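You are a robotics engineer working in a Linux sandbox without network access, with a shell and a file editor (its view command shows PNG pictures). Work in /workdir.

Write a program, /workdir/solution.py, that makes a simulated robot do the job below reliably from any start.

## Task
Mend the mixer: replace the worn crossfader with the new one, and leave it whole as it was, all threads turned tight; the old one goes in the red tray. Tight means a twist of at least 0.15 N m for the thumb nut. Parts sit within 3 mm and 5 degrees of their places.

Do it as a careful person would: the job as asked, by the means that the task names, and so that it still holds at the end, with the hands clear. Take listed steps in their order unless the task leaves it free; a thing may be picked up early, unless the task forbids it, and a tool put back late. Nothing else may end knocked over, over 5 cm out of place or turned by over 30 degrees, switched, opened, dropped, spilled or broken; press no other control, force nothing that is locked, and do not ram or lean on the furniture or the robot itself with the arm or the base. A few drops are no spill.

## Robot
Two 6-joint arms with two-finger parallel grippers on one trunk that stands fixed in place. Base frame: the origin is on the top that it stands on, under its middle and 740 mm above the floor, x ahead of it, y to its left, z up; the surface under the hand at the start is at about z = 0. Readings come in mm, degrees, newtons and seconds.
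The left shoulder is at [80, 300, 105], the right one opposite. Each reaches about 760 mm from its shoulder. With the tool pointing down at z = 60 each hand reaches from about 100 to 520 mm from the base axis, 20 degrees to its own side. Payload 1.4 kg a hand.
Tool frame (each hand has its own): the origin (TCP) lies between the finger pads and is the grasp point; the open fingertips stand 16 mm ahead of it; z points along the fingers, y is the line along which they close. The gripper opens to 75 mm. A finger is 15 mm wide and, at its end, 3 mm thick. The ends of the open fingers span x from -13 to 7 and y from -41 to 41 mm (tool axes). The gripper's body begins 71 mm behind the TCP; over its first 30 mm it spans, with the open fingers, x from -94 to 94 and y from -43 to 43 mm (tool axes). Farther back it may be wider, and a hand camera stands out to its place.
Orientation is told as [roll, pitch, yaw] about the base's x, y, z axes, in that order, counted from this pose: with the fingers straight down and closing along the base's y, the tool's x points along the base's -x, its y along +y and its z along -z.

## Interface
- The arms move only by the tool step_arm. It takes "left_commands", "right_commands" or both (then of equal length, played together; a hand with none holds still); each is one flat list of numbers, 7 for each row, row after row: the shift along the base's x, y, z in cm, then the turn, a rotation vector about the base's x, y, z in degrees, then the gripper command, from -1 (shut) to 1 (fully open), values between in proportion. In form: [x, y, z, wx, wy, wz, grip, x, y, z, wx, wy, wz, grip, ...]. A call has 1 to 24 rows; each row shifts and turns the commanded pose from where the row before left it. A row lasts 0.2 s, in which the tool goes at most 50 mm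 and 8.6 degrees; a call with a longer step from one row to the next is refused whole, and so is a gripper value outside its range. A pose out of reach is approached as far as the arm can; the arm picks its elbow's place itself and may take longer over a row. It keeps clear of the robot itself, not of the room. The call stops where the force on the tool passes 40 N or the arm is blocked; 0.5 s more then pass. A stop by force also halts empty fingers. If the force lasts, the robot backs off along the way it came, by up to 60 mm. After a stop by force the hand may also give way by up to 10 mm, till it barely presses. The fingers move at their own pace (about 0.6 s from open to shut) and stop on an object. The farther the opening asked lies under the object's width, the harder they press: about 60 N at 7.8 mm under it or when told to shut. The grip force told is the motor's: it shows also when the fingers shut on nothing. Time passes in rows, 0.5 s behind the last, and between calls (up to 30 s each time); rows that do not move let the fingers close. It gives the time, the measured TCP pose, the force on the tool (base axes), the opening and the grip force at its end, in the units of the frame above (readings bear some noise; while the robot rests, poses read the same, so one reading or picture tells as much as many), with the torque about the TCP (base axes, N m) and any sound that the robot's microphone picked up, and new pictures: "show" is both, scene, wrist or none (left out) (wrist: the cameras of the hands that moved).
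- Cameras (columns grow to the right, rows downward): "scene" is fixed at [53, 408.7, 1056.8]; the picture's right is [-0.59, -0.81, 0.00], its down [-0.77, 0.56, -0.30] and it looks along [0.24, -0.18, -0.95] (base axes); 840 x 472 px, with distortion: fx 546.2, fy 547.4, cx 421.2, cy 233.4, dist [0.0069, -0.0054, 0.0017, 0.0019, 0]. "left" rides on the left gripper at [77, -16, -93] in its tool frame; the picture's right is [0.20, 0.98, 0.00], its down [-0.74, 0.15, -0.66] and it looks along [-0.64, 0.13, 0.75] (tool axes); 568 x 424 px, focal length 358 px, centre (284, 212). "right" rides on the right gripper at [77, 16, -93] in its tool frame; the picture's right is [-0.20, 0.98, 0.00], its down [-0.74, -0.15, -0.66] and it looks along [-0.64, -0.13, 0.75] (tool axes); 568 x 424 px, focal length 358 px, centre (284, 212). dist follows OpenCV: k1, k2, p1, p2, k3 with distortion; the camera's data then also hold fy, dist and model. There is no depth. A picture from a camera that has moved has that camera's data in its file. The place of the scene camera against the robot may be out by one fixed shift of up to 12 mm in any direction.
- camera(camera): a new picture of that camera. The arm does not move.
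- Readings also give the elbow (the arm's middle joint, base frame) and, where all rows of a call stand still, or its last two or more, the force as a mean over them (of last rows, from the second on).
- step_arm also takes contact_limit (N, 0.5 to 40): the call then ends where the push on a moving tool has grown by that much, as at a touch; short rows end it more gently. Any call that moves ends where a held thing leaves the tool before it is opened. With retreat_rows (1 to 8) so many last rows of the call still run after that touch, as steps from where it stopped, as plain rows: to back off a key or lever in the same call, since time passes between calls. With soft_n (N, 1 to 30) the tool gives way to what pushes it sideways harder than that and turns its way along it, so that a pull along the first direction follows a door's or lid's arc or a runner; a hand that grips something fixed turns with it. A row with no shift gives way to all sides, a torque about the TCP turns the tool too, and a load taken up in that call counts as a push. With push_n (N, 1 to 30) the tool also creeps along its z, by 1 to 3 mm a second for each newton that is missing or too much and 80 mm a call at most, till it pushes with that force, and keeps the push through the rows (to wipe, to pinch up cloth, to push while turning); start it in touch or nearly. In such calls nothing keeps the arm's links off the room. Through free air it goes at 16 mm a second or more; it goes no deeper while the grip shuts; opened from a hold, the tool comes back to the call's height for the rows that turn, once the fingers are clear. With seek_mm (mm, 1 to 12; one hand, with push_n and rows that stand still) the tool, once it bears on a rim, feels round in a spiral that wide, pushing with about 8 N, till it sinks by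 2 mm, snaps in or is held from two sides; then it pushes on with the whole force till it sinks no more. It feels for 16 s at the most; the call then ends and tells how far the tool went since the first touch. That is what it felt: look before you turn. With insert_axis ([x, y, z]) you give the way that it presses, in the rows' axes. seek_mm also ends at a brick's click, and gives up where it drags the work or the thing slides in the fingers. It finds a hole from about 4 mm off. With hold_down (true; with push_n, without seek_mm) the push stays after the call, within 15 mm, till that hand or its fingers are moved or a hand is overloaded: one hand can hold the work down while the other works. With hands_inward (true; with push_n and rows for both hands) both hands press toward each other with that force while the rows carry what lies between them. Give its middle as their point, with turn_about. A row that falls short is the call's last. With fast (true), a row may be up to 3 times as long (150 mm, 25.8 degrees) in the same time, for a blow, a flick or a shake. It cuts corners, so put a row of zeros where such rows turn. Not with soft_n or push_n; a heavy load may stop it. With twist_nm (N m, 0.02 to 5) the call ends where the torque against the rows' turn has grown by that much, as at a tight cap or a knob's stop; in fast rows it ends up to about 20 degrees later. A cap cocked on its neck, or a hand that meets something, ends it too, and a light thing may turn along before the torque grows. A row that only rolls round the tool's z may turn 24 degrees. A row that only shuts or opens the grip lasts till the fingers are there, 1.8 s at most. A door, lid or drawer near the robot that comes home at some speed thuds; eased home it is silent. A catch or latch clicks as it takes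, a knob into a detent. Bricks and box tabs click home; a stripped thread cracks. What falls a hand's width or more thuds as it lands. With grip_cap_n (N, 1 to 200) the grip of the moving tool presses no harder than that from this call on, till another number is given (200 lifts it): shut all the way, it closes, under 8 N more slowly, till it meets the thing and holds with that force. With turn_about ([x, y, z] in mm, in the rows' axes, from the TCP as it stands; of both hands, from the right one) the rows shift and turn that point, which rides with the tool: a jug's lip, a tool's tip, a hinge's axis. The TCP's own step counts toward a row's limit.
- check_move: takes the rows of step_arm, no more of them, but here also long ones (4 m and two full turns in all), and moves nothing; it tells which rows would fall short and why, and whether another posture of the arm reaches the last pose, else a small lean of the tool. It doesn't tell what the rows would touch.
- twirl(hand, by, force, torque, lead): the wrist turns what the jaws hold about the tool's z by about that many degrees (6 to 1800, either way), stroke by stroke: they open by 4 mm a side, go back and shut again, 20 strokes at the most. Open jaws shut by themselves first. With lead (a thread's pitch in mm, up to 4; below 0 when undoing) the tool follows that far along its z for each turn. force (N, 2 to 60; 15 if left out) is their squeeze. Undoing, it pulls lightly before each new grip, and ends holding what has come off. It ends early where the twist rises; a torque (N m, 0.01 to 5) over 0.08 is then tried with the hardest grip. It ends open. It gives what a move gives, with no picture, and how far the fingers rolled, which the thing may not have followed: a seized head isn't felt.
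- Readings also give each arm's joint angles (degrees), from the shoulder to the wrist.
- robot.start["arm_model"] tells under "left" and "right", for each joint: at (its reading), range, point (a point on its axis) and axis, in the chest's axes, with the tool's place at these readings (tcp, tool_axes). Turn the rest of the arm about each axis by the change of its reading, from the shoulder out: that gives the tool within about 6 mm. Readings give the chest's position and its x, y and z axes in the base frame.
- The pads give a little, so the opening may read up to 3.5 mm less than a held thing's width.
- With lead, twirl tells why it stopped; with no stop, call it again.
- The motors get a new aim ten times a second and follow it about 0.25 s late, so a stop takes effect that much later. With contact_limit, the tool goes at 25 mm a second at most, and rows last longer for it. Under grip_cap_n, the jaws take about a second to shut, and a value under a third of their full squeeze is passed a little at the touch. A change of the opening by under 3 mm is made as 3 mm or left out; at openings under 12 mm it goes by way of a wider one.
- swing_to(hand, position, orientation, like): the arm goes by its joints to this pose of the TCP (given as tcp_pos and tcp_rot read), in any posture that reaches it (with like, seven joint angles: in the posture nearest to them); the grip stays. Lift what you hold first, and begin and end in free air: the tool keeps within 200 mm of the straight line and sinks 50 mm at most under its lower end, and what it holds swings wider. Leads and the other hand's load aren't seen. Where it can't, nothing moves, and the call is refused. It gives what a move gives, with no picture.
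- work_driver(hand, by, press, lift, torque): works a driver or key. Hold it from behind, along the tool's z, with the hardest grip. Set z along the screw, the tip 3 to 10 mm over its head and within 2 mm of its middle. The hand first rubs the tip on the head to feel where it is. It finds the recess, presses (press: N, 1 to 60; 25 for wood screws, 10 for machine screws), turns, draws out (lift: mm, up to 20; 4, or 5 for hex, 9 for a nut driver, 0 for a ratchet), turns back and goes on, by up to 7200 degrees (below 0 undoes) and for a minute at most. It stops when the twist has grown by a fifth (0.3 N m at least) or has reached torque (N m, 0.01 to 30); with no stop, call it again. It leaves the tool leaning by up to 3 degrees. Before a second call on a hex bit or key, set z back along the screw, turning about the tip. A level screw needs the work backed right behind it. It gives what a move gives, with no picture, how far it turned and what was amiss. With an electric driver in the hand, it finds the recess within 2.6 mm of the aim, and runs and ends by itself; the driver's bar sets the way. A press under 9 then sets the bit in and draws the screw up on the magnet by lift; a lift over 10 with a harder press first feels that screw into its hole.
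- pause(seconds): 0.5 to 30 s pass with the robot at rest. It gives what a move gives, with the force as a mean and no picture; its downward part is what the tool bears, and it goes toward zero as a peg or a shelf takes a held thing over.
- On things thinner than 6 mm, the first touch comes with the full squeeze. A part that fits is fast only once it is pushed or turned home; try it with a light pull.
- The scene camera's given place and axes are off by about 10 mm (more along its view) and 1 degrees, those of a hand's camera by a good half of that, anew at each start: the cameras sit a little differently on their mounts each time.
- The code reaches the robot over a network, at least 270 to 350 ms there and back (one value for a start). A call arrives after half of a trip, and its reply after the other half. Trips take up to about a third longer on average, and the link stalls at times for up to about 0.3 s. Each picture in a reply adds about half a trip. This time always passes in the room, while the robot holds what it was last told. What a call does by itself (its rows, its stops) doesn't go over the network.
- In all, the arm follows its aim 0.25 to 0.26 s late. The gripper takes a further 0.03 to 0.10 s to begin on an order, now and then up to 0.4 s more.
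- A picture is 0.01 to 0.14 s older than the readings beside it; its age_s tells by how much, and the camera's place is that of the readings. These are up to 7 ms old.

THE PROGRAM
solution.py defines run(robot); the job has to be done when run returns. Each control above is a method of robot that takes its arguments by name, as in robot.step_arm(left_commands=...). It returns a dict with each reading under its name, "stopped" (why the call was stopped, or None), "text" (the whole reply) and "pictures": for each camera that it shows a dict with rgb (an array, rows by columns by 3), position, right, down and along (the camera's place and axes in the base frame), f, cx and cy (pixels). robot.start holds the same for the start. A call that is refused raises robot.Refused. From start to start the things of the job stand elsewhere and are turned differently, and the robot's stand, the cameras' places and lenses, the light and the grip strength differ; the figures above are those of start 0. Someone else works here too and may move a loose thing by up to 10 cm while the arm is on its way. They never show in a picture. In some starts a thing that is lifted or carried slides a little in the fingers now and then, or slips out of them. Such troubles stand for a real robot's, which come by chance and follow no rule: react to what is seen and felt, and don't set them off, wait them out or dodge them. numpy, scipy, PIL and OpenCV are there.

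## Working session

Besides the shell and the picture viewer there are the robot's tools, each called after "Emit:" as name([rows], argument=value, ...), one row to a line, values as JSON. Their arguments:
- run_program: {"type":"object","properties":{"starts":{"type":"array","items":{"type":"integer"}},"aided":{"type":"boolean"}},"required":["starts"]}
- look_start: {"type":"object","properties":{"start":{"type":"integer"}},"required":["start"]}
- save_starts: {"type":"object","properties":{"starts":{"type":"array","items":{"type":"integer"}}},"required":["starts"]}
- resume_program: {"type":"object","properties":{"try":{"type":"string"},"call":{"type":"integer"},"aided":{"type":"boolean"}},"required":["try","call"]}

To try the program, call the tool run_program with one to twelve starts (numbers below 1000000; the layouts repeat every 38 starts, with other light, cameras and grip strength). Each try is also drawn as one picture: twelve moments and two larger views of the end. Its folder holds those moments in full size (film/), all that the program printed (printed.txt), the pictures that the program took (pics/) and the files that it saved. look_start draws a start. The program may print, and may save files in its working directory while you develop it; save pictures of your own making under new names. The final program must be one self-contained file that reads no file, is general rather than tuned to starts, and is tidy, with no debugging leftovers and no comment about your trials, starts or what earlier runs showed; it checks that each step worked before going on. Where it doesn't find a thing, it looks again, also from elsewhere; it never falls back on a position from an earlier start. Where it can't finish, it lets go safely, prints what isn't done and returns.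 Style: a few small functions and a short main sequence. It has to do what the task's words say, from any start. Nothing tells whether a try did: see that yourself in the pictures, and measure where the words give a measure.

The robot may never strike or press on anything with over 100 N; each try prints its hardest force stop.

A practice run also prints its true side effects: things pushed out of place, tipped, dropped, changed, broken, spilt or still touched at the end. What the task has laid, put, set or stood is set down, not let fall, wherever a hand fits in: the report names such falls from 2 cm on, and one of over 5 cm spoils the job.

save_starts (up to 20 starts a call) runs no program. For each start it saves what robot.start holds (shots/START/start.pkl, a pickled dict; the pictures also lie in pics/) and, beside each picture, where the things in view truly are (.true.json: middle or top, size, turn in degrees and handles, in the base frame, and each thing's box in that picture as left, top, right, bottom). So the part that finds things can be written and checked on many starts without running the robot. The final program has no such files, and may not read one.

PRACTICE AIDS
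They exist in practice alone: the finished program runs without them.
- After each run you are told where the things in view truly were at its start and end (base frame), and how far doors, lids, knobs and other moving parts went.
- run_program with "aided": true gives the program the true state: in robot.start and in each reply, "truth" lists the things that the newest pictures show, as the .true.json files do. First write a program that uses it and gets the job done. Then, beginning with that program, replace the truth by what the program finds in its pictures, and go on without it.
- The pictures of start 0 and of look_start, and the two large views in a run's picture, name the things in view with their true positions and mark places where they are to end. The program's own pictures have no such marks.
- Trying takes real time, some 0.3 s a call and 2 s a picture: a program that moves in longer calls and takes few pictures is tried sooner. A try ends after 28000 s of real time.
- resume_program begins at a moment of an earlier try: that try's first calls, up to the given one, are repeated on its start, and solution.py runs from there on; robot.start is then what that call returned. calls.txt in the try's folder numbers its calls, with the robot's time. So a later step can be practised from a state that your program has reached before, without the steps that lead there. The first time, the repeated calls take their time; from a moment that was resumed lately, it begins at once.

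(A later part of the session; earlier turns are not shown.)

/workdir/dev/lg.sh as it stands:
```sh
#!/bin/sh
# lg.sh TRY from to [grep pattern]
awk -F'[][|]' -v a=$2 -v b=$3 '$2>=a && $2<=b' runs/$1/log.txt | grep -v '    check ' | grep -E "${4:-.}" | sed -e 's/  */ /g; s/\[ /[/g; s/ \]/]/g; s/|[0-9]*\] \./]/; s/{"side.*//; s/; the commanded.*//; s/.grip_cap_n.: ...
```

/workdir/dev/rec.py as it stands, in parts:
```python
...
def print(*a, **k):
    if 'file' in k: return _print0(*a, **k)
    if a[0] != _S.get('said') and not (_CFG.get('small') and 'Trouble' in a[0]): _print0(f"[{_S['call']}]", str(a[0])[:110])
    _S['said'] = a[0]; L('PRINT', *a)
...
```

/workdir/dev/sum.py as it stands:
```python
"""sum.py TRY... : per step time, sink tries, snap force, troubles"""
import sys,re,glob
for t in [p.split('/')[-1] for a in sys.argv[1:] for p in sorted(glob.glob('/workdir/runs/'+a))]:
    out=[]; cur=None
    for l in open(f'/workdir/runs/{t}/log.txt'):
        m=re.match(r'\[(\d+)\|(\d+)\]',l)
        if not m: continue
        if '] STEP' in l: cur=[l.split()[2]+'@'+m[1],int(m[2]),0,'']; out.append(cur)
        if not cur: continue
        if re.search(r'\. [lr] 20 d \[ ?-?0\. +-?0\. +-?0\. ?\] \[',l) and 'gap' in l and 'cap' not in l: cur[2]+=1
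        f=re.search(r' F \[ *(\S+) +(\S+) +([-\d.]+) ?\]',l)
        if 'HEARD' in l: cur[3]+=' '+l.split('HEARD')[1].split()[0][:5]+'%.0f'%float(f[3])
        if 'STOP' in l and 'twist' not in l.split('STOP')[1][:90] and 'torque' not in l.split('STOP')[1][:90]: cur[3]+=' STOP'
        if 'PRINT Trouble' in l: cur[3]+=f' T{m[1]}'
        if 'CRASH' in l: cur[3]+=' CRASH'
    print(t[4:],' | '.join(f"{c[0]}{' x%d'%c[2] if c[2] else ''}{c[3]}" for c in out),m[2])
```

Emit:
run_program(starts=[385,388,399,402,404,405,408,411,413,417])

```text
start 385: the program ran to its end; ended at 2005 s after 715 calls; force stops 0; side effects: none; picture: runs/052_start385/film.png
truly, at the start (base frame, mm): scratch mixer middle [310.0, 202.0, 38.0], turned -144.0 degrees; face plate middle [265.0, 263.0, 69.0], turned -144.0 degrees; new crossfader middle [150.0, 78.0, 10.0], turned -45.0 degrees; thumb nut middle [306.0, 351.0, 69.0], turned -144.0 degrees; black fader cap middle [316.0, 254.0, 72.0], turned -144.0 degrees; thumb nut middle [169.0, 251.0, 69.0], turned -144.0 degrees; black fader cap middle [258.0, 212.0, 72.0], turned -144.0 degrees; red fader cap middle [246.0, 289.0, 72.0], turned -144.0 degrees; worn crossfader middle [246.0, 289.0, 54.0], turned -144.0 degrees; scrap tray top [549.0, 308.0, 4.0], turned -140.0 degrees; cable tie tub middle [460.0, -346.0, 56.0], turned -135.0 degrees; jack packet middle [368.0, -424.0, 20.0], turned -128.0 degrees; red tray middle [549.0, 308.0, 13.0], turned -140.0 degrees; contact cleaner tin middle [283.0, -509.0, 70.0], turned -135.0 degrees; leaflet middle [835.0, 298.0, 133.0], turned -125.0 degrees
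truly, at the end (base frame, mm): scratch mixer middle [310.0, 202.0, 38.0], turned -144.0 degrees; face plate middle [265.0, 263.0, 69.0], turned -144.0 degrees; new crossfader middle [247.0, 289.0, 54.0], turned -144.0 degrees; thumb nut middle [307.0, 351.0, 69.0], turned -33.0 degrees; black fader cap middle [317.0, 254.0, 72.0], turned -144.0 degrees; thumb nut middle [169.0, 251.0, 69.0], turned -61.0 degrees; black fader cap middle [258.0, 212.0, 72.0], turned 36.0 degrees; red fader cap middle [247.0, 289.0, 72.0], turned -145.0 degrees; worn crossfader middle [553.0, 310.0, 23.0], turned 71.0 degrees; scrap tray top [549.0, 308.0, 4.0], turned -140.0 degrees; contact cleaner tin middle [283.0, -509.0, 70.0], turned -135.0 degrees; jack packet middle [368.0, -424.0, 20.0], turned -128.0 degrees; cable tie tub middle [460.0, -346.0, 56.0], turned -135.0 degrees; red tray middle [549.0, 308.0, 13.0], turned -140.0 degrees
[715] The mixer is mended.

start 388: the program ran to its end; ended at 2105 s after 745 calls; force stops 0; side effects: none; picture: runs/052_start388/film.png
truly, at the start (base frame, mm): scratch mixer middle [378.0, -279.0, 38.0], turned -40.0 degrees; face plate middle [329.0, -336.0, 69.0], turned -40.0 degrees; new crossfader middle [625.0, -299.0, 10.0], turned 101.0 degrees; thumb nut middle [234.0, -317.0, 69.0], turned -40.0 degrees; black fader cap middle [326.0, -285.0, 72.0], turned -40.0 degrees; thumb nut middle [364.0, -427.0, 69.0], turned -40.0 degrees; black fader cap middle [381.0, -331.0, 72.0], turned -40.0 degrees; red fader cap middle [309.0, -361.0, 72.0], turned -40.0 degrees; worn crossfader middle [309.0, -361.0, 54.0], turned -40.0 degrees; scrap tray top [161.0, -120.0, 4.0], turned -20.0 degrees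; red tray middle [161.0, -120.0, 13.0], turned -20.0 degrees; leaflet middle [440.0, 224.0, 133.0], turned -56.0 degrees; gaffer roll middle [64.0, 700.0, 24.0], turned -45.0 degrees
truly, at the end (base frame, mm): scratch mixer middle [378.0, -279.0, 38.0], turned -40.0 degrees; face plate middle [328.0, -336.0, 69.0], turned -40.0 degrees; new crossfader middle [309.0, -360.0, 54.0], turned 140.0 degrees; thumb nut middle [234.0, -317.0, 69.0], turned -22.0 degrees; black fader cap middle [326.0, -285.0, 72.0], turned -40.0 degrees; thumb nut middle [364.0, -427.0, 69.0], turned -138.0 degrees; black fader cap middle [381.0, -331.0, 72.0], turned -40.0 degrees; red fader cap middle [309.0, -360.0, 72.0], turned -41.0 degrees; worn crossfader middle [170.0, -119.0, 23.0], turned 161.0 degrees; scrap tray top [161.0, -120.0, 4.0], turned -20.0 degrees; red tray middle [161.0, -120.0, 13.0], turned -20.0 degrees; leaflet middle [440.0, 224.0, 133.0], turned -56.0 degrees; gaffer roll middle [64.0, 700.0, 24.0], turned -45.0 degrees
[745] The mixer is mended.

start 399: the program ran to its end; ended at 2335 s after 1236 calls; force stops 0; side effects: none; picture: runs/052_start399/film.png
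truly, at the start (base frame, mm): scratch mixer middle [249.0, 42.0, 38.0], turned -178.0 degrees; face plate middle [246.0, 117.0, 69.0], turned -178.0 degrees; new crossfader middle [74.0, -107.0, 10.0], turned -54.0 degrees; thumb nut middle [329.0, 167.0, 69.0], turned -178.0 degrees; black fader cap middle [283.0, 82.0, 72.0], turned -178.0 degrees; thumb nut middle [159.0, 161.0, 69.0], turned -178.0 degrees; black fader cap middle [211.0, 79.0, 72.0], turned -178.0 degrees; red fader cap middle [245.0, 149.0, 72.0], turned -178.0 degrees; worn crossfader middle [245.0, 149.0, 54.0], turned -178.0 degrees; scrap tray top [504.0, 48.0, 4.0], turned -155.0 degrees; red tray middle [504.0, 48.0, 13.0], turned -155.0 degrees; leaflet middle [662.0, -233.0, 133.0], turned -177.0 degrees
truly, at the end (base frame, mm): scratch mixer middle [248.0, 42.0, 38.0], turned -178.0 degrees; face plate middle [247.0, 117.0, 69.0], turned -178.0 degrees; new crossfader middle [245.0, 149.0, 54.0], turned 2.0 degrees; thumb nut middle [329.0, 167.0, 69.0], turned -86.0 degrees; black fader cap middle [283.0, 82.0, 72.0], turned -178.0 degrees; thumb nut middle [159.0, 161.0, 69.0], turned -97.0 degrees; black fader cap middle [211.0, 79.0, 72.0], turned -177.0 degrees; red fader cap middle [245.0, 149.0, 72.0], turned -178.0 degrees; worn crossfader middle [506.0, 44.0, 23.0], turned 176.0 degrees; scrap tray top [505.0, 48.0, 4.0], turned -155.0 degrees; cable tie tub middle [-70.0, -420.0, 56.0], turned 180.0 degrees; jack packet middle [-190.0, -410.0, 20.0], turned -173.0 degrees; red tray middle [505.0, 48.0, 13.0], turned -155.0 degrees
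[1236] The mixer is mended.

start 402: the program ran to its end; ended at 2174 s after 737 calls; force stops 0; side effects: none; picture: runs/052_start402/film.png
truly, at the start (base frame, mm): scratch mixer middle [312.0, -217.0, 38.0], turned 127.0 degrees; face plate middle [372.0, -172.0, 69.0], turned 127.0 degrees; new crossfader middle [136.0, -111.0, 10.0], turned -164.0 degrees; thumb nut middle [461.0, -212.0, 69.0], turned 127.0 degrees; black fader cap middle [364.0, -223.0, 72.0], turned 127.0 degrees; thumb nut middle [358.0, -76.0, 69.0], turned 127.0 degrees; black fader cap middle [321.0, -166.0, 72.0], turned 127.0 degrees; red fader cap middle [398.0, -153.0, 72.0], turned 127.0 degrees; worn crossfader middle [398.0, -153.0, 54.0], turned 127.0 degrees; scrap tray top [447.0, -440.0, 4.0], turned 114.0 degrees; red tray middle [447.0, -440.0, 13.0], turned 114.0 degrees; leaflet middle [290.0, -652.0, 133.0], turned 148.0 degrees
truly, at the end (base frame, mm): scratch mixer middle [312.0, -217.0, 38.0], turned 127.0 degrees; face plate middle [372.0, -173.0, 69.0], turned 127.0 degrees; thumb nut middle [461.0, -212.0, 69.0], turned -139.0 degrees; black fader cap middle [364.0, -223.0, 72.0], turned 127.0 degrees; thumb nut middle [358.0, -76.0, 69.0], turned -148.0 degrees; black fader cap middle [321.0, -166.0, 72.0], turned 127.0 degrees; red fader cap middle [398.0, -153.0, 72.0], turned 127.0 degrees; worn crossfader middle [449.0, -439.0, 23.0], turned -66.0 degrees; scrap tray top [447.0, -440.0, 4.0], turned 114.0 degrees; red tray middle [447.0, -440.0, 13.0], turned 114.0 degrees; leaflet middle [290.0, -652.0, 133.0], turned 148.0 degrees
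[737] The mixer is mended.

start 404: the program ran to its end; ended at 2139 s after 783 calls; force stops 0; side effects: none; picture: runs/052_start404/film.png
truly, at the start (base frame, mm): scratch mixer middle [408.0, -188.0, 38.0], turned -38.0 degrees; face plate middle [363.0, -247.0, 69.0], turned -38.0 degrees; new crossfader middle [483.0, -421.0, 10.0], turned -36.0 degrees; thumb nut middle [267.0, -233.0, 69.0], turned -38.0 degrees; black fader cap middle [357.0, -196.0, 72.0], turned -38.0 degrees; thumb nut middle [401.0, -336.0, 69.0], turned -38.0 degrees; black fader cap middle [414.0, -240.0, 72.0], turned -38.0 degrees; red fader cap middle [343.0, -273.0, 72.0], turned -38.0 degrees; worn crossfader middle [343.0, -273.0, 54.0], turned -38.0 degrees; scrap tray top [243.0, 17.0, 4.0], turned -68.0 degrees; leaflet middle [466.0, 242.0, 133.0], turned -47.0 degrees; red tray middle [243.0, 17.0, 13.0], turned -68.0 degrees
truly, at the end (base frame, mm): scratch mixer middle [409.0, -187.0, 38.0], turned -38.0 degrees; face plate middle [363.0, -247.0, 69.0], turned -37.0 degrees; new crossfader middle [344.0, -272.0, 54.0], turned -38.0 degrees; thumb nut middle [267.0, -232.0, 69.0], turned 51.0 degrees; black fader cap middle [357.0, -195.0, 72.0], turned -37.0 degrees; thumb nut middle [402.0, -336.0, 69.0], turned 86.0 degrees; black fader cap middle [414.0, -239.0, 72.0], turned -38.0 degrees; red fader cap middle [344.0, -272.0, 72.0], turned -37.0 degrees; worn crossfader middle [243.0, 15.0, 23.0], turned 111.0 degrees; scrap tray top [243.0, 17.0, 4.0], turned -68.0 degrees; leaflet middle [466.0, 242.0, 133.0], turned -47.0 degrees; red tray middle [243.0, 17.0, 13.0], turned -68.0 degrees
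[300] Trouble: stopped in row 6 (right hand): the held thing left the tool; the commanded pose is now the measured o
[783] The mixer is mended.

start 405: the program ran to its end; ended at 2026 s after 712 calls; force stops 0; side effects: none; picture: runs/052_start405/film.png
truly, at the start (base frame, mm): scratch mixer middle [328.0, -227.0, 38.0], turned 132.0 degrees; face plate middle [383.0, -177.0, 69.0], turned 132.0 degrees; new crossfader middle [147.0, -125.0, 10.0], turned 157.0 degrees; thumb nut middle [475.0, -208.0, 69.0], turned 132.0 degrees; black fader cap middle [380.0, -228.0, 72.0], turned 132.0 degrees; thumb nut middle [361.0, -82.0, 69.0], turned 132.0 degrees; black fader cap middle [332.0, -175.0, 72.0], turned 132.0 degrees; red fader cap middle [407.0, -155.0, 72.0], turned 132.0 degrees; worn crossfader middle [407.0, -155.0, 54.0], turned 132.0 degrees; scrap tray top [451.0, -519.0, 4.0], turned 118.0 degrees; red tray middle [451.0, -519.0, 13.0], turned 118.0 degrees; leaflet middle [269.0, -677.0, 133.0], turned 127.0 degrees
truly, at the end (base frame, mm): scratch mixer middle [326.0, -227.0, 38.0], turned 133.0 degrees; face plate middle [381.0, -177.0, 69.0], turned 133.0 degrees; new crossfader middle [405.0, -154.0, 54.0], turned -47.0 degrees; thumb nut middle [474.0, -207.0, 69.0], turned -115.0 degrees; black fader cap middle [379.0, -228.0, 72.0], turned 133.0 degrees; thumb nut middle [358.0, -82.0, 69.0], turned -117.0 degrees; black fader cap middle [330.0, -175.0, 72.0], turned 134.0 degrees; red fader cap middle [405.0, -154.0, 72.0], turned 133.0 degrees; worn crossfader middle [451.0, -520.0, 23.0], turned -106.0 degrees; scrap tray top [451.0, -519.0, 4.0], turned 118.0 degrees; red tray middle [451.0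, -519.0, 13.0], turned 118.0 degrees; leaflet middle [269.0, -677.0, 133.0], turned 127.0 degrees
[712] The mixer is mended.

start 408: the program ran to its end; ended at 2011 s after 711 calls; force stops 0; side effects: none; picture: runs/052_start408/film.png
truly, at the start (base frame, mm): scratch mixer middle [388.0, 47.0, 38.0], turned -166.0 degrees; face plate middle [369.0, 120.0, 69.0], turned -166.0 degrees; new crossfader middle [235.0, 224.0, 10.0], turned -153.0 degrees; thumb nut middle [440.0, 187.0, 69.0], turned -166.0 degrees; black fader cap middle [413.0, 93.0, 72.0], turned -166.0 degrees; thumb nut middle [275.0, 144.0, 69.0], turned -166.0 degrees; black fader cap middle [344.0, 75.0, 72.0], turned -166.0 degrees; red fader cap middle [361.0, 151.0, 72.0], turned -166.0 degrees; scrap tray top [328.0, 375.0, 4.0], turned -150.0 degrees; cable tie tub middle [389.0, -346.0, 56.0], turned -135.0 degrees; red tray middle [328.0, 375.0, 13.0], turned -150.0 degrees; jack packet middle [297.0, -424.0, 20.0], turned -128.0 degrees; contact cleaner tin middle [212.0, -509.0, 70.0], turned -135.0 degrees; leaflet middle [792.0, 248.0, 133.0], turned -143.0 degrees
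truly, at the end (base frame, mm): scratch mixer middle [388.0, 47.0, 38.0], turned -165.0 degrees; face plate middle [369.0, 121.0, 69.0], turned -165.0 degrees; new crossfader middle [361.0, 151.0, 54.0], turned 15.0 degrees; thumb nut middle [439.0, 187.0, 69.0], turned -37.0 degrees; black fader cap middle [413.0, 93.0, 72.0], turned -165.0 degrees; thumb nut middle [275.0, 144.0, 69.0], turned -116.0 degrees; black fader cap middle [343.0, 75.0, 72.0], turned -166.0 degrees; red fader cap middle [361.0, 151.0, 72.0], turned -165.0 degrees; worn crossfader middle [328.0, 375.0, 23.0], turned -150.0 degrees; scrap tray top [328.0, 375.0, 4.0], turned -150.0 degrees; jack packet middle [297.0, -424.0, 20.0], turned -128.0 degrees; red tray middle [328.0, 375.0, 13.0], turned -150.0 degrees; contact cleaner tin middle [212.0, -509.0, 70.0], turned -135.0 degrees; cable tie tub middle [389.0, -346.0, 56.0], turned -135.0 degrees
[711] The mixer is mended.

start 411: the program ran to its end; ended at 2404 s after 1021 calls; force stops 0; side effects: none; picture: runs/052_start411/film.png
truly, at the start (base frame, mm): scratch mixer middle [240.0, 23.0, 38.0], turned 172.0 degrees; face plate middle [249.0, 97.0, 69.0], turned 172.0 degrees; new crossfader middle [25.0, -137.0, 10.0], turned 107.0 degrees; thumb nut middle [340.0, 133.0, 69.0], turned 172.0 degrees; black fader cap middle [280.0, 56.0, 72.0], turned 172.0 degrees; thumb nut middle [171.0, 155.0, 69.0], turned 172.0 degrees; black fader cap middle [209.0, 65.0, 72.0], turned 172.0 degrees; red fader cap middle [254.0, 129.0, 72.0], turned 172.0 degrees; worn crossfader middle [254.0, 129.0, 54.0], turned 172.0 degrees; scrap tray top [482.0, 111.0, 4.0], turned -162.0 degrees; red tray middle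 [482.0, 111.0, 13.0], turned -162.0 degrees; leaflet middle [611.0, -208.0, 133.0], turned 166.0 degrees
truly, at the end (base frame, mm): scratch mixer middle [240.0, 23.0, 38.0], turned 172.0 degrees; face plate middle [250.0, 98.0, 69.0], turned 172.0 degrees; new crossfader middle [255.0, 129.0, 54.0], turned -8.0 degrees; thumb nut middle [341.0, 132.0, 69.0], turned -96.0 degrees; black fader cap middle [281.0, 56.0, 72.0], turned 172.0 degrees; thumb nut middle [173.0, 156.0, 69.0], turned -99.0 degrees; black fader cap middle [210.0, 66.0, 72.0], turned 172.0 degrees; red fader cap middle [255.0, 129.0, 72.0], turned 173.0 degrees; worn crossfader middle [485.0, 112.0, 23.0], turned 48.0 degrees; scrap tray top [482.0, 111.0, 4.0], turned -162.0 degrees; cable tie tub middle [-70.0, -420.0, 56.0], turned 180.0 degrees; red tray middle [482.0, 111.0, 13.0], turned -162.0 degrees; jack packet middle [-190.0, -410.0, 20.0], turned -173.0 degrees
[279] Trouble: stopped in row 5 (right hand): the held thing left the tool; the commanded pose is now the measured o
[1021] The mixer is mended.

start 413: the program ran to its end; ended at 2132 s after 739 calls; force stops 0; side effects: none; picture: runs/052_start413/film.png
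truly, at the start (base frame, mm): scratch mixer middle [376.0, 106.0, 38.0], turned -144.0 degrees; face plate middle [332.0, 167.0, 69.0], turned -144.0 degrees; new crossfader middle [165.0, 27.0, 10.0], turned 23.0 degrees; thumb nut middle [373.0, 255.0, 69.0], turned -144.0 degrees; black fader cap middle [382.0, 158.0, 72.0], turned -144.0 degrees; thumb nut middle [235.0, 155.0, 69.0], turned -144.0 degrees; black fader cap middle [324.0, 115.0, 72.0], turned -144.0 degrees; red fader cap middle [313.0, 192.0, 72.0], turned -144.0 degrees; worn crossfader middle [313.0, 192.0, 54.0], turned -144.0 degrees; scrap tray top [487.0, 348.0, 4.0], turned -130.0 degrees; cable tie tub middle [460.0, -346.0, 56.0], turned -135.0 degrees; red tray middle [487.0, 348.0, 13.0], turned -130.0 degrees; jack packet middle [368.0, -424.0, 20.0], turned -128.0 degrees; leaflet middle [782.0, 211.0, 133.0], turned -135.0 degrees
truly, at the end (base frame, mm): scratch mixer middle [377.0, 109.0, 38.0], turned -145.0 degrees; face plate middle [333.0, 171.0, 69.0], turned -145.0 degrees; new crossfader middle [316.0, 196.0, 54.0], turned -145.0 degrees; thumb nut middle [377.0, 257.0, 69.0], turned -76.0 degrees; black fader cap middle [385.0, 160.0, 72.0], turned -145.0 degrees; thumb nut middle [238.0, 160.0, 69.0], turned -49.0 degrees; black fader cap middle [326.0, 119.0, 72.0], turned -145.0 degrees; red fader cap middle [316.0, 196.0, 72.0], turned -145.0 degrees; worn crossfader middle [487.0, 350.0, 23.0], turned 80.0 degrees; scrap tray top [487.0, 348.0, 4.0], turned -130.0 degrees; contact cleaner tin middle [283.0, -509.0, 70.0], turned -135.0 degrees; jack packet middle [368.0, -424.0, 20.0], turned -128.0 degrees; cable tie tub middle [460.0, -346.0, 56.0], turned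 -135.0 degrees; red tray middle [487.0, 348.0, 13.0], turned -130.0 degrees
[739] The mixer is mended.

start 417: the program ran to its end; ended at 2201 s after 740 calls; force stops 0; side effects: none; picture: runs/052_start417/film.png
truly, at the start (base frame, mm): scratch mixer middle [368.0, -209.0, 38.0], turned 128.0 degrees; face plate middle [427.0, -163.0, 69.0], turned 128.0 degrees; new crossfader middle [-9.0, -195.0, 10.0], turned -117.0 degrees; thumb nut middle [516.0, -202.0, 69.0], turned 128.0 degrees; black fader cap middle [420.0, -214.0, 72.0], turned 128.0 degrees; thumb nut middle [412.0, -67.0, 69.0], turned 128.0 degrees; black fader cap middle [376.0, -157.0, 72.0], turned 128.0 degrees; red fader cap middle [452.0, -144.0, 72.0], turned 128.0 degrees; worn crossfader middle [452.0, -144.0, 54.0], turned 128.0 degrees; scrap tray top [417.0, -571.0, 4.0], turned 157.0 degrees; red tray middle [417.0, -571.0, 13.0], turned 157.0 degrees
truly, at the end (base frame, mm): scratch mixer middle [367.0, -209.0, 38.0], turned 128.0 degrees; face plate middle [427.0, -164.0, 69.0], turned 128.0 degrees; new crossfader middle [452.0, -144.0, 54.0], turned -52.0 degrees; thumb nut middle [516.0, -202.0, 69.0], turned -99.0 degrees; black fader cap middle [420.0, -214.0, 72.0], turned 128.0 degrees; thumb nut middle [412.0, -67.0, 69.0], turned 94.0 degrees; black fader cap middle [375.0, -157.0, 72.0], turned 128.0 degrees; red fader cap middle [452.0, -144.0, 72.0], turned 128.0 degrees; worn crossfader middle [424.0, -577.0, 23.0], turned 157.0 degrees; scrap tray top [417.0, -571.0, 4.0], turned 157.0 degrees; red tray middle [417.0, -571.0, 13.0], turned 157.0 degrees
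[740] The mixer is mended.
```

```bash
cd /workdir; python3 dev/sum.py '052*' | cut -c1-220 | head -40; cat build.sh
```

```text
start385 0@27 | 1@86 pop-4 | 2@115 pop-2 | 3@141 pop-1 | 4@166 | 5@229 | 6@291 | 7@321 pop0 | 8@346 x1 snap15 | 9@383 x1 | 10@415 x1 | 11@502 x1 | 12@592 x1 snap25 | 13@635 x1 snap13 | 14@673 x1 snap14 2005
start388 0@27 | 1@95 pop-1 | 2@122 pop-2 | 3@151 pop-1 | 4@179 | 5@242 | 6@307 | 7@336 pop-1 | 8@363 x1 snap14 | 9@396 x1 | 10@430 x1 | 11@518 x1 | 12@609 x1 snap11 | 13@647 x2 snap15 | 14@699 x1 snap19 2105
start399 0@27 | 1@592 pop0 | 2@621 pop-2 | 3@647 pop0 | 4@676 | 5@737 | 6@798 | 7@828 pop-2 | 8@856 x1 snap17 | 9@890 x2 | 10@931 x1 | 11@1015 x1 | 12@1105 x1 snap26 | 13@1151 x1 snap15 | 14@1194 x1 snap19 2334
start402 0@28 | 1@62 pop0 | 2@93 pop-1 | 3@120 pop-1 | 4@149 | 5@212 | 6@276 | 7@304 pop-2 | 8@328 x1 snap21 | 9@374 x1 | 10@406 x2 | 11@501 x1 | 12@590 x1 snap16 | 13@631 x3 snap21 | 14@685 x1 snap24 2174
start404 0@27 | 1@63 pop0 | 2@94 pop2 | 3@126 pop-1 | 4@154 | 5@219 | 6@286 STOP T300 | 7@336 pop-2 | 8@367 x1 snap15 | 9@400 x1 | 10@433 x1 | 11@522 x1 | 12@613 x1 snap23 | 13@657 x1 snap24 | 14@706 x6 snap24 2139
start405 0@28 | 1@54 pop-1 | 2@82 pop-2 | 3@114 pop-1 | 4@143 | 5@205 | 6@270 | 7@299 pop-0 | 8@324 x1 snap17 | 9@360 x2 | 10@399 x1 | 11@485 x1 | 12@569 x1 snap19 | 13@612 x1 snap28 | 14@659 x1 snap23 2026
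start408 0@27 | 1@56 pop-1 | 2@85 pop0 | 3@111 pop-1 | 4@138 | 5@201 | 6@265 | 7@294 pop0 | 8@320 x1 snap12 | 9@358 x1 | 10@391 x2 | 11@489 x1 | 12@577 x2 snap20 | 13@625 x1 snap14 | 14@663 x1 snap23 2010
start411 0@28 STOP T279 | 1@353 pop-3 | 2@381 pop-1 | 3@408 pop0 | 4@437 | 5@501 | 6@563 | 7@592 pop-3 | 8@617 x1 snap31 pop3 | 9@665 x1 | 10@697 x1 | 11@786 x1 | 12@876 x1 snap18 | 13@921 x1 snap18 | 14@961 x1 snap,30 2
start413 0@27 | 1@81 pop1 | 2@111 pop0 | 3@142 pop-2 | 4@169 | 5@233 | 6@296 | 7@326 pop-1 | 8@355 x1 snap13 | 9@390 x1 | 10@422 x1 | 11@511 x1 | 12@599 x1 snap26 | 13@643 x1 snap26 | 14@690 x1 snap25 2132
start417 0@28 | 1@57 pop1 | 2@85 pop-1 | 3@113 pop-0 | 4@142 | 5@203 | 6@267 | 7@296 pop-2 | 8@322 x1 snap6 | 9@354 x1 | 10@387 x1 | 11@500 x1 | 12@588 x1 snap14 | 13@632 x3 snap13 | 14@693 x1 snap18 2201
cd /workdir; cat src/*.py > solution.py
[ -n "$1" ] && printf '\n\n_CFG = %s\n' "$(python3 -c "import json;print(repr(json.load(open('tmp/cfg.json'))))")" >> solution.py
for t in "$@"; do cat dev/$t.py >> solution.py; done
```

View /workdir/runs/052_start402/film.png

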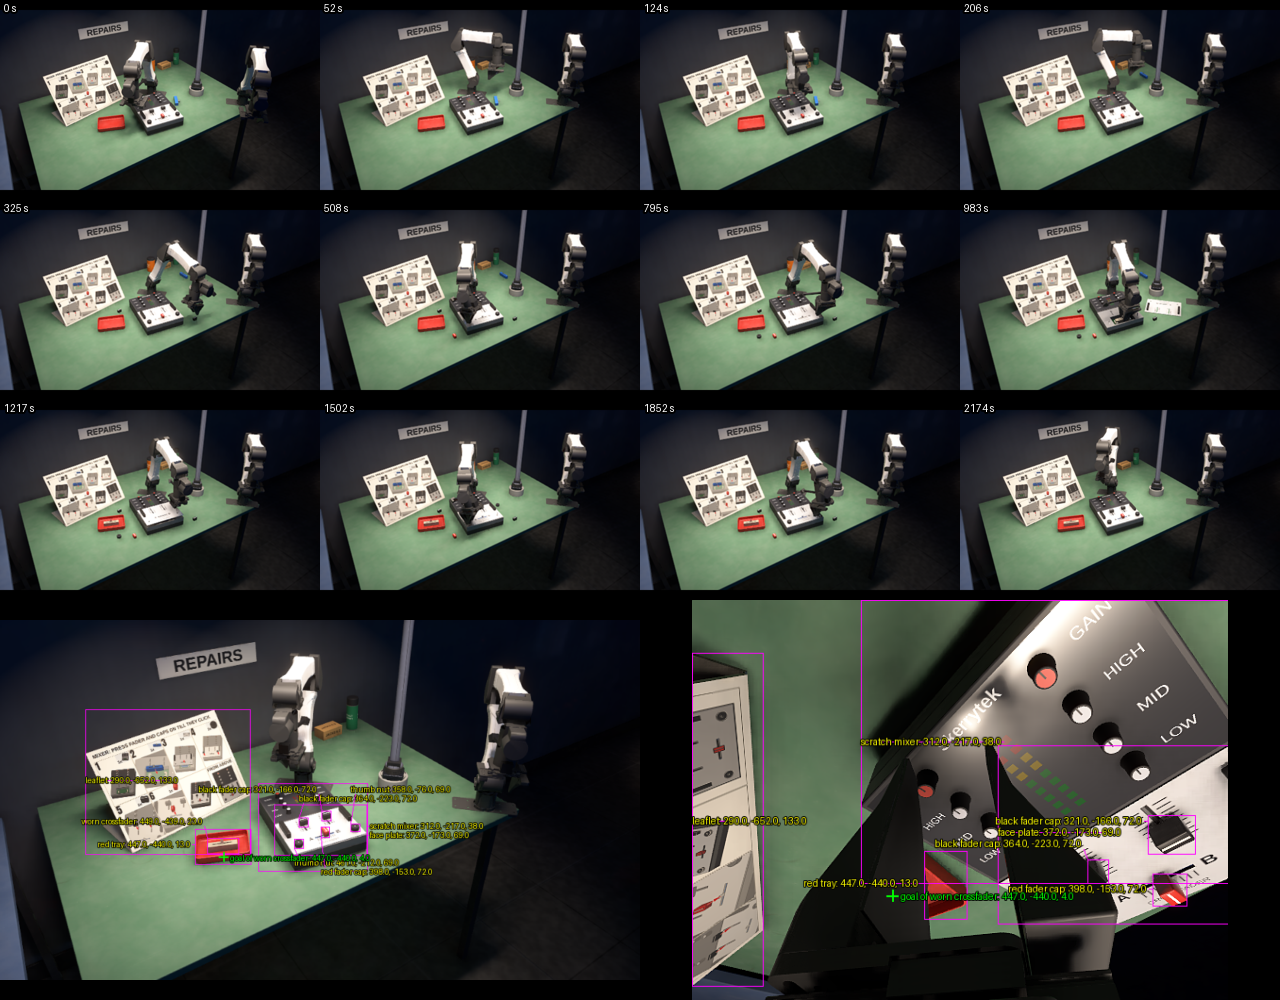

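```bash
cd /workdir; W=170 sh dev/lg.sh 052_start411 632 668 | cut -c1-175; cat src/70_job.py
```

```text
[632|1327] plan new crossfader w19.1 lean0 to [253.2 122.9 34.] roll -41->-32
[634] l 24 d [212.1 -15.4 86.6] [2.2 -1.7 8.3] -> [44.4 158.6 153.2] [0.2 -0.1 -97.] gap 19.1 F [-0.7 1.1 -0.3] Tz 0.02 
[635] l 24 d [211.6 -33.7 -40.8] [-2.8 -2. 90.1] -> [254.6 124.5 111.9] [-1.5 -2.7 -6.6] gap 19.1 F [-2.3 0.6 -1.5] Tz 0.07 
[636] l 8 d [-1.2 0.8 -0.1] [1.2 0.2 0.5] -> [253.6 125.3 111.8] [-0.5 -2.5 -5.9] gap 19.1 F [0. 1.2 -1.8] Tz 0.03 PIC 
[636|1342] inspect new crossfader q=0.64 moved [-2.1 0.3 5.7 0.1 0.5 -0.]
[636|1342] track new crossfader True q=0.44 moved [2.6 -0.5 -0.2 -0.1 -0.1 -0.4] miss [-2.2 0.1 -18.5]
[637] l 13 d [3.3 -2.6 -28.5] [-0.3 -0.4 -0.8] -> [258.1 121.9 83.1] [-0.7 -3. -6.8] gap 19.1 F [1.8 0.4 1.] Tz 0.03 PIC 
[637|1346] track new crossfader True q=0.39 moved [-0.9 0.2 0.2 0.1 -0. 0.1] miss [-2. 0.1 -18.5]
[637|1346] inspect new crossfader q=0.56 moved [-1.7 0.3 5.1 -0. -0.1 0.]
[638] l 12 d [-2.2 0.8 -14.1] [0.3 0.7 0.3] -> [255.4 122.4 68.8] [-0.5 -2.2 -6.5] gap 19.1 F [0.9 -0.8 -0.3] Tz 0.01 PIC 
[638|1349] track new crossfader True q=0.43 moved [-0.9 -0. -0.1 0.1 0.1 -0.] miss [-1.5 0.1 -19.1]
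[638|1349] inspect new crossfader q=0.47 moved [-1.8 0.3 5.4 -0. -0.1 -0.]
[639] l 5 d [0. 0. -8.] [0. 0. 0.] -> [256.3 121.6 63.2] [-0.7 -2.5 -6.5] gap 19.1 F [-0.2 -0.3 -0.3] Tz 0.0 
[640] l 20 d [0. -0. 0.] [0. 0. 0.] -> [255.1 122.1 61.] [-0.5 -2.1 -6.7] gap 19.1 F [0.7 0.5 -1.] Tz -0.01 
[641] l 4 d [0. 0. -11.] [0. 0. 0.] -> [255.5 122.7 53.] [-0.5 -2.4 -6.6] gap 19.1 F [0.8 -0.4 2.7] Tz 0.0 
[641|1358] SINKS new crossfader True [0.1 -0.3 0.4] entry-depth 1
[642] l 1 d [0.1 0.3 0.2] [-0.1 -0.2 -0.1] -> [255.5 122.9 53.] [-0.5 -2.4 -6.6] gap 19.1 F [-0.2 0.3 0.9] Tz 0.03 
[643] l 1 d [0. 0. 0.] [0. 0. 0.] -> [255.4 122.8 52.6] [-0.5 -2.4 -6.6] gap 27.0 F [0. -0.4 -0.4] Tz 0.01 
[644] l 1 d [0. 0. 0.] [0. 0. 0.] -> [255.3 122.5 52.3] [-0.6 -2.5 -6.7] gap 19.1 F [0.4 -0.3 1.5] Tz 0.01 
[645] l 1 d [0. 0. -5.] [0. 0. 0.] -> [255.8 122.9 51.8] [-0.6 -2.6 -6.6] gap 19.1 F [0.9 -1.5 7.1] Tz 0.03 
[646] l 1 d [0. 0. -5.] [0.1 0.1 -0.1] -> [254.9 122. 51.8] [-0.8 -2.9 -6.7] gap 19.1 F [3.2 -1. 9.] Tz -0.05 
[647] l 1 d [0. 0. -5.] [0.1 0.3 0.] -> [255.4 122.5 50.6] [-1.1 -2.8 -6.6] gap 19.1 F [0.9 -0.6 12.4] Tz 0.01 
[648] l 1 d [0. 0. -5.] [0.5 0.2 -0.1] -> [255.1 122.2 50.2] [-0.9 -2.8 -6.7] gap 19.1 F [-0.6 1.3 13.5] Tz -0.01 
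[649] l 1 d [0. 0. -5.] [0.2 0.2 0.] -> [255.4 122.5 50.] [-1. -2.7 -6.6] gap 19.1 F [-0.7 0.7 17.6] Tz 0.01 
[650] l 1 d [0. 0. -5.] [0.4 0.1 0.] -> [255.1 122.1 49.6] [-0.9 -2.8 -6.7] gap 19.1 F [0. 2.8 19.4] Tz 0.01 
[651] l 1 d [0. 0. -5.] [0.2 0.2 0.] -> [255.3 122.3 49.5] [-1. -2.7 -6.7] gap 19.1 F [-0.7 -0.5 24.5] Tz 0.03 
[652] l 1 d [0. 0. -5.] [0.4 0.2 0.] -> [255.2 122.4 48.] [-0.6 -2.5 -6.7] gap 19.1 F [-0.1 1. 27.4] Tz 0.02 
[653] l 1 d [0. 0. -5.] [0. 0. 0.] -> [253.2 123.4 45.5] [-0.3 -2. -6.7] gap 19.1 F [-0.9 2.5 28.7] Tz 0.01 
[654] l 1 d [0. 0. 0.] [-0.5 0.4 0.] -> [253.4 123.5 45.6] [-0.6 -1.8 -6.7] gap 19.1 F [-0.7 1. 28.7] Tz -0.02 
[655] l 1 d [0. 0. 0.] [-0.8 -0.4 0.] -> [253.6 123.9 46.1] [-1.3 -1.8 -6.7] gap 19.1 F [1.4 -0.4 30.9] Tz -0.02 
[656] l 1 d [0. 0. 0.] [0. -1.3 0.] -> [253.5 123.7 46.8] [-1.6 -2.6 -6.7] gap 19.1 F [2.3 1.7 30.4] Tz -0.07 
[657] l 1 d [0. 0. 0.] [1.3 -1.1 0.] -> [253.3 123.3 46.8] [-0.4 -3.5 -6.6] gap 19.1 F [4.4 -0.3 29.6] Tz -0.02 
[658] l 1 d [0. 0. 0.] [2. 0.4 0.1] -> [254.3 122.3 46.7] [0.6 -3.3 -6.8] gap 19.1 F [-0.4 5. 30.9] Tz 0.0 
[659] l 1 d [0. 0. 0.] [1.2 2. 0.] -> [254.7 122. 46.5] [1.6 -1.5 -6.9] gap 19.1 F [1.6 8.8 26.5] Tz 0.13 
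[660] l 1 d [0. 0. 0.] [-0.7 2.5 0.1] -> [255. 122. 46.4] [1.7 0.4 -6.8] gap 19.1 F [-3.6 2.9 25.6] Tz 0.13 
[661] l 1 d [0. 0. 0.] [-2.5 1.3 0.1] -> [254.8 123.3 46.2] [-0.3 1.5 -6.7] gap 19.1 F [-1.4 0.9 27.5] Tz 0.03 
[662] l 1 d [0. 0. 0.] [-2.8 -1. 0.1] -> [254.2 124.3 47.5] [-3. 0.9 -6.8] gap 19.1 F [3.1 -0.1 31.4] Tz -0.04 HEARD snap 
[663] l 6 d [-1.3 1.6 42.5] [-1.1 -0.6 0.] -> [255.1 123.5 52.5] [-3.2 0.4 -6.9] gap 19.1 F [0.4 0.1 3.1] Tz 0.02 HEARD pop 
[664] l 1 d [0. 0. 0.] [0. 0. 0.] -> [255.2 122.1 52.5] [-3.7 0.3 -6.8] gap 37.1 F [1.5 -0.8 1.4] Tz 0.03 
[665] l 6 d [0.6 -0.4 49.9] [0. 0. 0.] -> [253.1 123.6 95.] [-3.2 1.3 -6.8] gap 37.1 F [0.4 0.3 -0.5] Tz 0.05 PIC 
[665|1388] STEP 9 lay_on face plate 


# ---------------------------------------------------------------- the steps of the job

THREAD, PITCH, CLEAR = 6.2, 1, 4


def face_handily(hand, thing, tipped):
    """Of the like poses of a thing that is upside down, takes the one from which it is tipped best."""
    site, turns = hand.site_of(thing), np.array([pose(yaw=turn) for turn in thing.turns])
    site = site._replace(places=site.places @ turns)
    ways = [grip for grip in thing.side_grips if (tipped @ grip.pose)[2, 2] < -0.66]
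    thing.place = thing.place @ turns[np.max([hand.rate(thing, site, grip) for grip in ways], 0).argmax()]


def ways_to_stand(hand, thing):
    """Pairs of a hand and a site: to roll a part one face on toward upright, or else to lay it handier for that."""
    rest, roll = thing.rest, 0 if stands(thing.place) else thing.short
    goal = hand.spots(thing, rolled(thing.size, roll, on_end(thing.place)))
    goal = goal if thing.small else hand.before(thing, goal, hand.seats(thing))
    if thing.place[2, 2] < -0.9:
        side, tipped = rolled(thing.size, 90), rolled(thing.size, 90 + thing.short)
        lying = hand.before(thing, hand.spots(thing, side), goal)
        goal = lying._replace(places=lying.places @ inv(side) @ tipped)
        face_handily(hand, thing, tipped)
    yield hand, goal
    handy = hand.before(thing, hand.spots(thing, rest), goal)
    yield from ((hand, handy), (hand.helper, goal), (hand.helper, handy))
    yield hand.helper, hand.helper.spots(thing, rest)
    for worker in (hand, hand.helper) if thing.small else ():
        yield worker, worker.spots(thing, rest).thinned(3000)._replace(grips=thing.rescue_grips)


def way_to_stand(hand, thing, eager):
    """The first way that gives an easy grip; an eager hand takes any grip."""
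    best, enough = (-np.inf, None), -np.inf if eager else 12
    for rank, (worker, site) in enumerate(ways_to_stand(hand, thing)):
        if worker.best(thing, site):
            worker.helper.rest()
            choice = worker.choose(thing, site)
            score = min(worker.ease(thing, choice[0]), 15) - 3 * rank if choice else -np.inf
            best = max(best, (score, (worker, site)), key=lambda way: way[0])
        if best[0] > enough - 3 * rank:
            break
    if best[1] is None:
        raise Trouble(f"there is no way to move the {thing.name}")
    return best[1]


def stand_up(hand, part):
    """Sees to it that a loose part stands on the mat, where the hand can take it to its seat."""
    moved = False
    for _ in range(10):
        if stands(part.place) and not (part.askew or hand.bench.under(part)):
            hand.helper.rest()
            if hand.choose(part, hand.seats(part)):
                return
            for one in (hand, hand.helper):
                one.shunned += [part.place[:2, 3]] * 3
        worker, site = way_to_stand(hand, part, eager=moved)
        worker.helper.rest()
        if worker.reaches_for(part, site):
            worker.take(part, worker.grip)
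            worker.set_down(site)
            moved = True
    raise Trouble(f"the {part.name} does not stand")


def pull_out(hand, part, site):
    """Pulls a cap or the crossfader out of its seat and sets it down."""
    grip = hand.approach(part, site)
    hand.close_in(part, grip.pose)
    hand.shut(part, grip)
    start = hand.arm.tool[2, 3]
    if not (hand.push(8, 88, lambda lag: hand.arm.tool[2, 3] > start + 12) and hand.grips_it()):
        raise Trouble(f"the {part.name} does not come off")
    hand.hold(part)
    hand.set_down(site)


def pull_off(hand, part):
    if part in hand.mixer.parts:
        pull_out(hand, part, hand.spots(part))
    stand_up(hand, part)


def stroke(start, end, lead=0):
    """The steps of the screw motion from one pose to another, with a rise along the thread added."""
    share = expm(logm(end @ inv(start)).real / 18)
    path = [pose(z=lead * k / 18) @ np.linalg.matrix_power(share, k) @ start for k in range(19)]
    return steps_along(path)


def stroke_ends(hand, nut, grip):
    """Finds the aims for the clockwise and the other end of a stroke, and leaves the hand at the first."""
    far = pose(yaw=-grip.stroke) @ grip.pose
    hand.close_in(nut, grip.pose)
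    near, hand.as_taken = hand.arm.aim, inv(grip.pose)
    if not any(hand.hover(nut, far, 30) for _ in range(3)):
        raise Trouble("the mixer is never where it was")
    hand.close_in(nut, far, 15)
    return hand.arm.aim, near


def unscrew(hand, nut):
    arm, site = hand.arm, hand.spots(nut)
    if nut in hand.mixer.parts:
        grip = hand.approach(nut, site)
        start, end = stroke_ends(hand, nut, grip)
        for count in range(1, 14 * 360 // grip.stroke):
            arm.opening, lead = 0, min(PITCH * grip.stroke / 360, THREAD - nut.raised)
            arm.run([STILL] + stroke(start, end, lead), grip_cap_n=200)
            nut.raised += lead
            if not hand.grips_it():
                raise Trouble(f"the fingers lost the {nut.name}")
            if nut.raised > THREAD - 0.01 and count % 2:
                if arm.rise(14) > 8:
                    break
                arm.rise(-14)
            arm.opening = grip.opening
            arm.run([STILL] + stroke(end, start))
        else:
            raise Trouble(f"the {nut.name} does not come off")
        hand.hold(nut)
        hand.set_down(site)
    stand_up(hand, nut)


def lift_off(hand, plate):
    site = hand.spots(plate)
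    if plate in hand.mixer.parts:
        hand.pick_up(plate, site)
        hand.set_down(site)
    stand_up(hand, plate)


def misfit(hand, part, seat):
    """How far each of a part's points is from where it belongs."""
    return apply(inv(hand.mixer.place @ seat) @ hand.place_of(part), part.points) - part.points


def align(hand, seat, heights):
    """Holds a part right over a seat, unless it already rests on something."""
    part, too_high = hand.held, 0
    for height in heights:
        hand.arm.follow([hand.mixer.place @ seat @ pose(z=height) @ inv(hand.in_hand)], look=True, settle=True, pace=12)
        hand.track(part, *((FIRM, 0.45) if part is hand.mixer.plate else ()))
        hand.inspect()
        miss = misfit(hand, part, seat) - (0, 0, part.entry)
        too_high += miss[:, 2].min() > 1.5
        if (np.abs(miss[:, :2]).max() < 0.6 and np.abs(miss[:, 2]).max() < 2) or too_high > 1:
            return


def spiral(offset):
    """Steps that circle out to an offset and back in; offset gives the pose for a share of the way out."""
    return steps_along([pose(yaw=45 * k) @ offset(np.sin(np.pi * k / 20)) @ pose(yaw=-45 * k) for k in range(21)])


def sinks(hand, seat, depth):
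    """Lets the held part down, circling where it would first catch; tells whether it went in.

    The height at which a small part is caught tells better than a picture how low it hangs.
    """
    arm, part = hand.arm, hand.held
    arm.rise(-8, pace=2)
    arm.run(spiral(lambda share: pose(3.5 * share)))
    arm.rise(4 - depth - part.sag, pace=3)
    left = misfit(hand, part, seat)
    x, y, height = left.mean(0)
    if height < part.entry - depth + 5 and np.ptp(left[:, 2]) < 10 and np.hypot(x, y) < 8:
        return True
    if part.small:
        hand.deepen(np.clip(height - (part.entry - CLEAR), -2, 5))
    arm.rise(4 + depth + part.sag)
    return False


def lower_into_seat(hand, part, depth):
    """Takes a part and lets it down onto its seat, trying a little aside where it catches."""
    site = hand.seats(part)
    hand.pick_up(part, site)
    seat = hand.carry(site)
    align(hand, seat, [part.entry + 15])
    ahead = heading(inv(hand.mixer.place @ seat) @ hand.arm.tool)
    for aside, turn in [(0, 0)] * 2 + [(2.2, turn) for turn in (0, 180, 60, 240, 120, 300)] + [(4, 0), (4, 180)]:
        align(hand, seat @ pose(*apply(pose(yaw=ahead + turn), (aside, 0, 0))), [part.entry] * 4)
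        if sinks(hand, seat, depth):
            return
    raise Trouble(f"the {part.name} does not go onto its seat")


def clicks(hand, most, give):
    """Pushes the gripped part down, and rocks it under the push if need be; tells whether it clicked home."""
    arm, floor = hand.arm, hand.arm.tool[2, 3] - give
    hand.push(-5, most, lambda lag: "snap" in arm.sounds or arm.tool[2, 3] < floor or arm.read("ft_force")[2] > 30)
    for step in spiral(lambda share: pose(pitch=4 * share)):
        if "snap" not in arm.sounds:
            arm.run([step])
    arm.relax()
    return "snap" in arm.sounds


def press_on(hand, part):
    """Presses a part home, after a new grip has let it settle straight."""
    arm = hand.arm
    stand_up(hand, part)
    arm.sounds = ""
    lower_into_seat(hand, part, part.entry - 1)
    for most, give in ((55, 5), (80, 9)):
        arm.relax(3)
        arm.set_opening(hand.grip.width + 8)
        arm.set_opening(0)
        if clicks(hand, most, give):
            return hand.let_go(seated=True)
    raise Trouble(f"the {part.name} does not click home")


def lay_on(hand, plate):
    """The plate hides its seat, so the empty hand measures the seat first, from where it will hold the plate."""
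    stand_up(hand, plate)
    grip = hand.plan(plate, hand.seats(plate))[0]
    hand.arm.opening, grip.cost = grip.opening, grip.cost - 6
    if not any(hand.hover(hand.mixer, plate.seat @ grip.pose) for _ in range(3)):
        raise Trouble("the mixer is never where it was")
    for _ in range(2):
        over_seat = hand.mixer.place @ plate.seat @ pose(z=plate.entry)
        hand.arm.follow([over_seat @ grip.pose], look=True, settle=True, pace=12)
        hand.track(hand.mixer, NEAR)
    lower_into_seat(hand, plate, plate.entry)
    hand.arm.relax(5)
    hand.let_go()
    if not hand.track(plate, ROUGH) or misfit(hand, plate, plate.seat)[:, 2].max() > 5:
        raise Trouble(f"the {plate.name} does not lie flat")
    hand.bench.things.remove(plate)
    hand.mixer.parts.append(plate)


def tighten(hand, idle):
    """Turns the gripped nut on in small steps; tells whether the twist rose well over 0.15 N m."""
    arm, credit = hand.arm, 0
    centre = (arm.tool @ inv(hand.grip.pose))[:3, 3]
    for _ in range(12):
        step = step_between(arm.tool, pose(*centre, yaw=-3) @ pose(*-centre) @ arm.tool)
        arm.run([step, STILL, STILL])
        credit += max(arm.read("torque")[2] - idle - 0.15, 0)
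        if credit > 0.25:
            arm.run([-step])
            return True
    return False


def run_down(hand, nut, grip, idle):
    """Turns a nut on with a light grip till it meets resistance; idle gathers the twists read before that."""
    arm, (end, start) = hand.arm, stroke_ends(hand, nut, grip)
    while nut.raised > -3:
        arm.run([STILL] + stroke(end, start))
        arm.opening, lead, before = 0, np.clip(nut.raised, 0, PITCH * grip.stroke / 360), arm.tool
        ran = arm.play([STILL] + stroke(start, end, -lead) + [STILL] * 2, grip_cap_n=25, twist_nm=0.2)
        nut.raised += PITCH * heading(arm.tool @ inv(before)) / 360
        if arm.read("finger_gap") < grip.width - 6:
            hand.hold(nut)
            raise Trouble(f"the {nut.name} is not on its stud")
        if not ran or arm.read("torque")[2] > np.median(idle) + 0.15:
            return True
        idle.append(arm.read("torque")[2])
        arm.opening = grip.opening
    return False


def screw_on(hand, nut):
    """Sets a nut on its stud and turns it tight; one that binds early or never does is taken off again."""
    if nut not in hand.mixer.parts:
        stand_up(hand, nut)
        lower_into_seat(hand, nut, nut.entry - THREAD)
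        nut.raised = THREAD
        hand.let_go(seated=True)
    idle = [0.05]
    for _ in range(4):
        grip = hand.approach(nut, hand.seats(nut))
        if not run_down(hand, nut, grip, idle):
            break
        hand.shut(nut, grip)
        tight = tighten(hand, np.median(idle))
        hand.let_go()
        if tight and nut.raised < 2:
            nut.raised = 0
            return
        if tight:
            break
    nut.raised = np.clip(nut.raised, 0, THREAD)
    unscrew(hand, nut)
    raise Trouble(f"the {nut.name} does not get tight")
```

```bash
cd /workdir; grep -h "HEARD" runs/052_start411/log.txt | cut -c1-12,95-200; python3 - <<'E'
import glob,re
n=0
for f in sorted(glob.glob('/workdir/runs/0[3-5]*/log.txt')):
    step=-1
    for l in open(f):
        m=re.search(r'STEP (\d+)',l)
        if m: step=int(m[1]); n+= step in (8,12,13,14)
        if 'HEARD' in l and step>=8 and ('pop' in l or l.count('snap')>1 or (step in (9,10,11) and 'snap' in l)): print(f[14:27],step,l.strip()[:150])
print(n)
E
cat runs/052_start411/calls.txt | sed -n '660,666p' | cut -c1-250
```

```text
[366|474]   p 13.3 F [-2.1  1.2 -2.8] Tz 0.0   HEARD pop  
[392|529]   p 13.3 F [ 0.5  0.2 -0.8] Tz 0.02   HEARD pop  
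[421|595]   p 13.6 F [ 0.9 -1.6  0.5] Tz 0.01   HEARD pop  
[604|1258]  19.1 F [-2.1  1.7 -2.6] Tz -0.02   HEARD pop  
[662|1382]  19.1 F [ 3.1 -0.1 31.4] Tz -0.04   HEARD snap  
[663|1384]  ] gap 19.1 F [0.4 0.1 3.1] Tz 0.02   HEARD pop  
[918|2205]  ap 13.3 F [-2.1  2.3 18. ] Tz 0.03   HEARD snap  
[958|2281]  ap 13.6 F [-2.2  2.8 18.2] Tz -0.04   HEARD snap  
[1015|2388] gap 13.6 F [-1.7 -1.5 29.6] Tz -0.01   HEARD snap, snap  
046_start206/ 12 [628|1873]    . l 8 d [-0.1  0.4 61.7] [-2.9 -3.6 -0.3] -> [359.3  49.   81.4] [  0.4 -13.8 -35.4] gap 23.6 F [ 1.1 -1.7  3.3] Tz 0.03   HEARD pop
049_start375/ 14 [866|2336]    . l 24 d [   8.7 -186.9   41.5] [  -0.6  -15.3 -147.9] -> [320.4  10.3 148.1] [   3.4    3.1 -115.2] gap 23.6 F [-1.8  1.4 -0.1] Tz 0.01
052_start411/ 8 [663|1384]    . l 6 d [-1.3  1.6 42.5] [-1.1 -0.6  0. ] -> [255.1 123.5  52.5] [-3.2  0.4 -6.9] gap 19.1 F [0.4 0.1 3.1] Tz 0.02   HEARD pop
052_start411/ 14 [1015|2388]    . l 1 d [0. 0. 0.] [ 1.2 -2.8  0.1] -> [250.7 127.1  76.3] [  4.6  -4.1 -96.6] gap 13.6 F [-1.7 -1.5 29.6] Tz -0.01   HEARD snap, snap
272
660 1380.0 s step_arm
661 1381.1 s step_arm
662 1382.3 s step_arm
663 1384.5 s step_arm
664 1385.9 s step_arm
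665 1388.0 s step_arm
666 1389.6 s check_move
```

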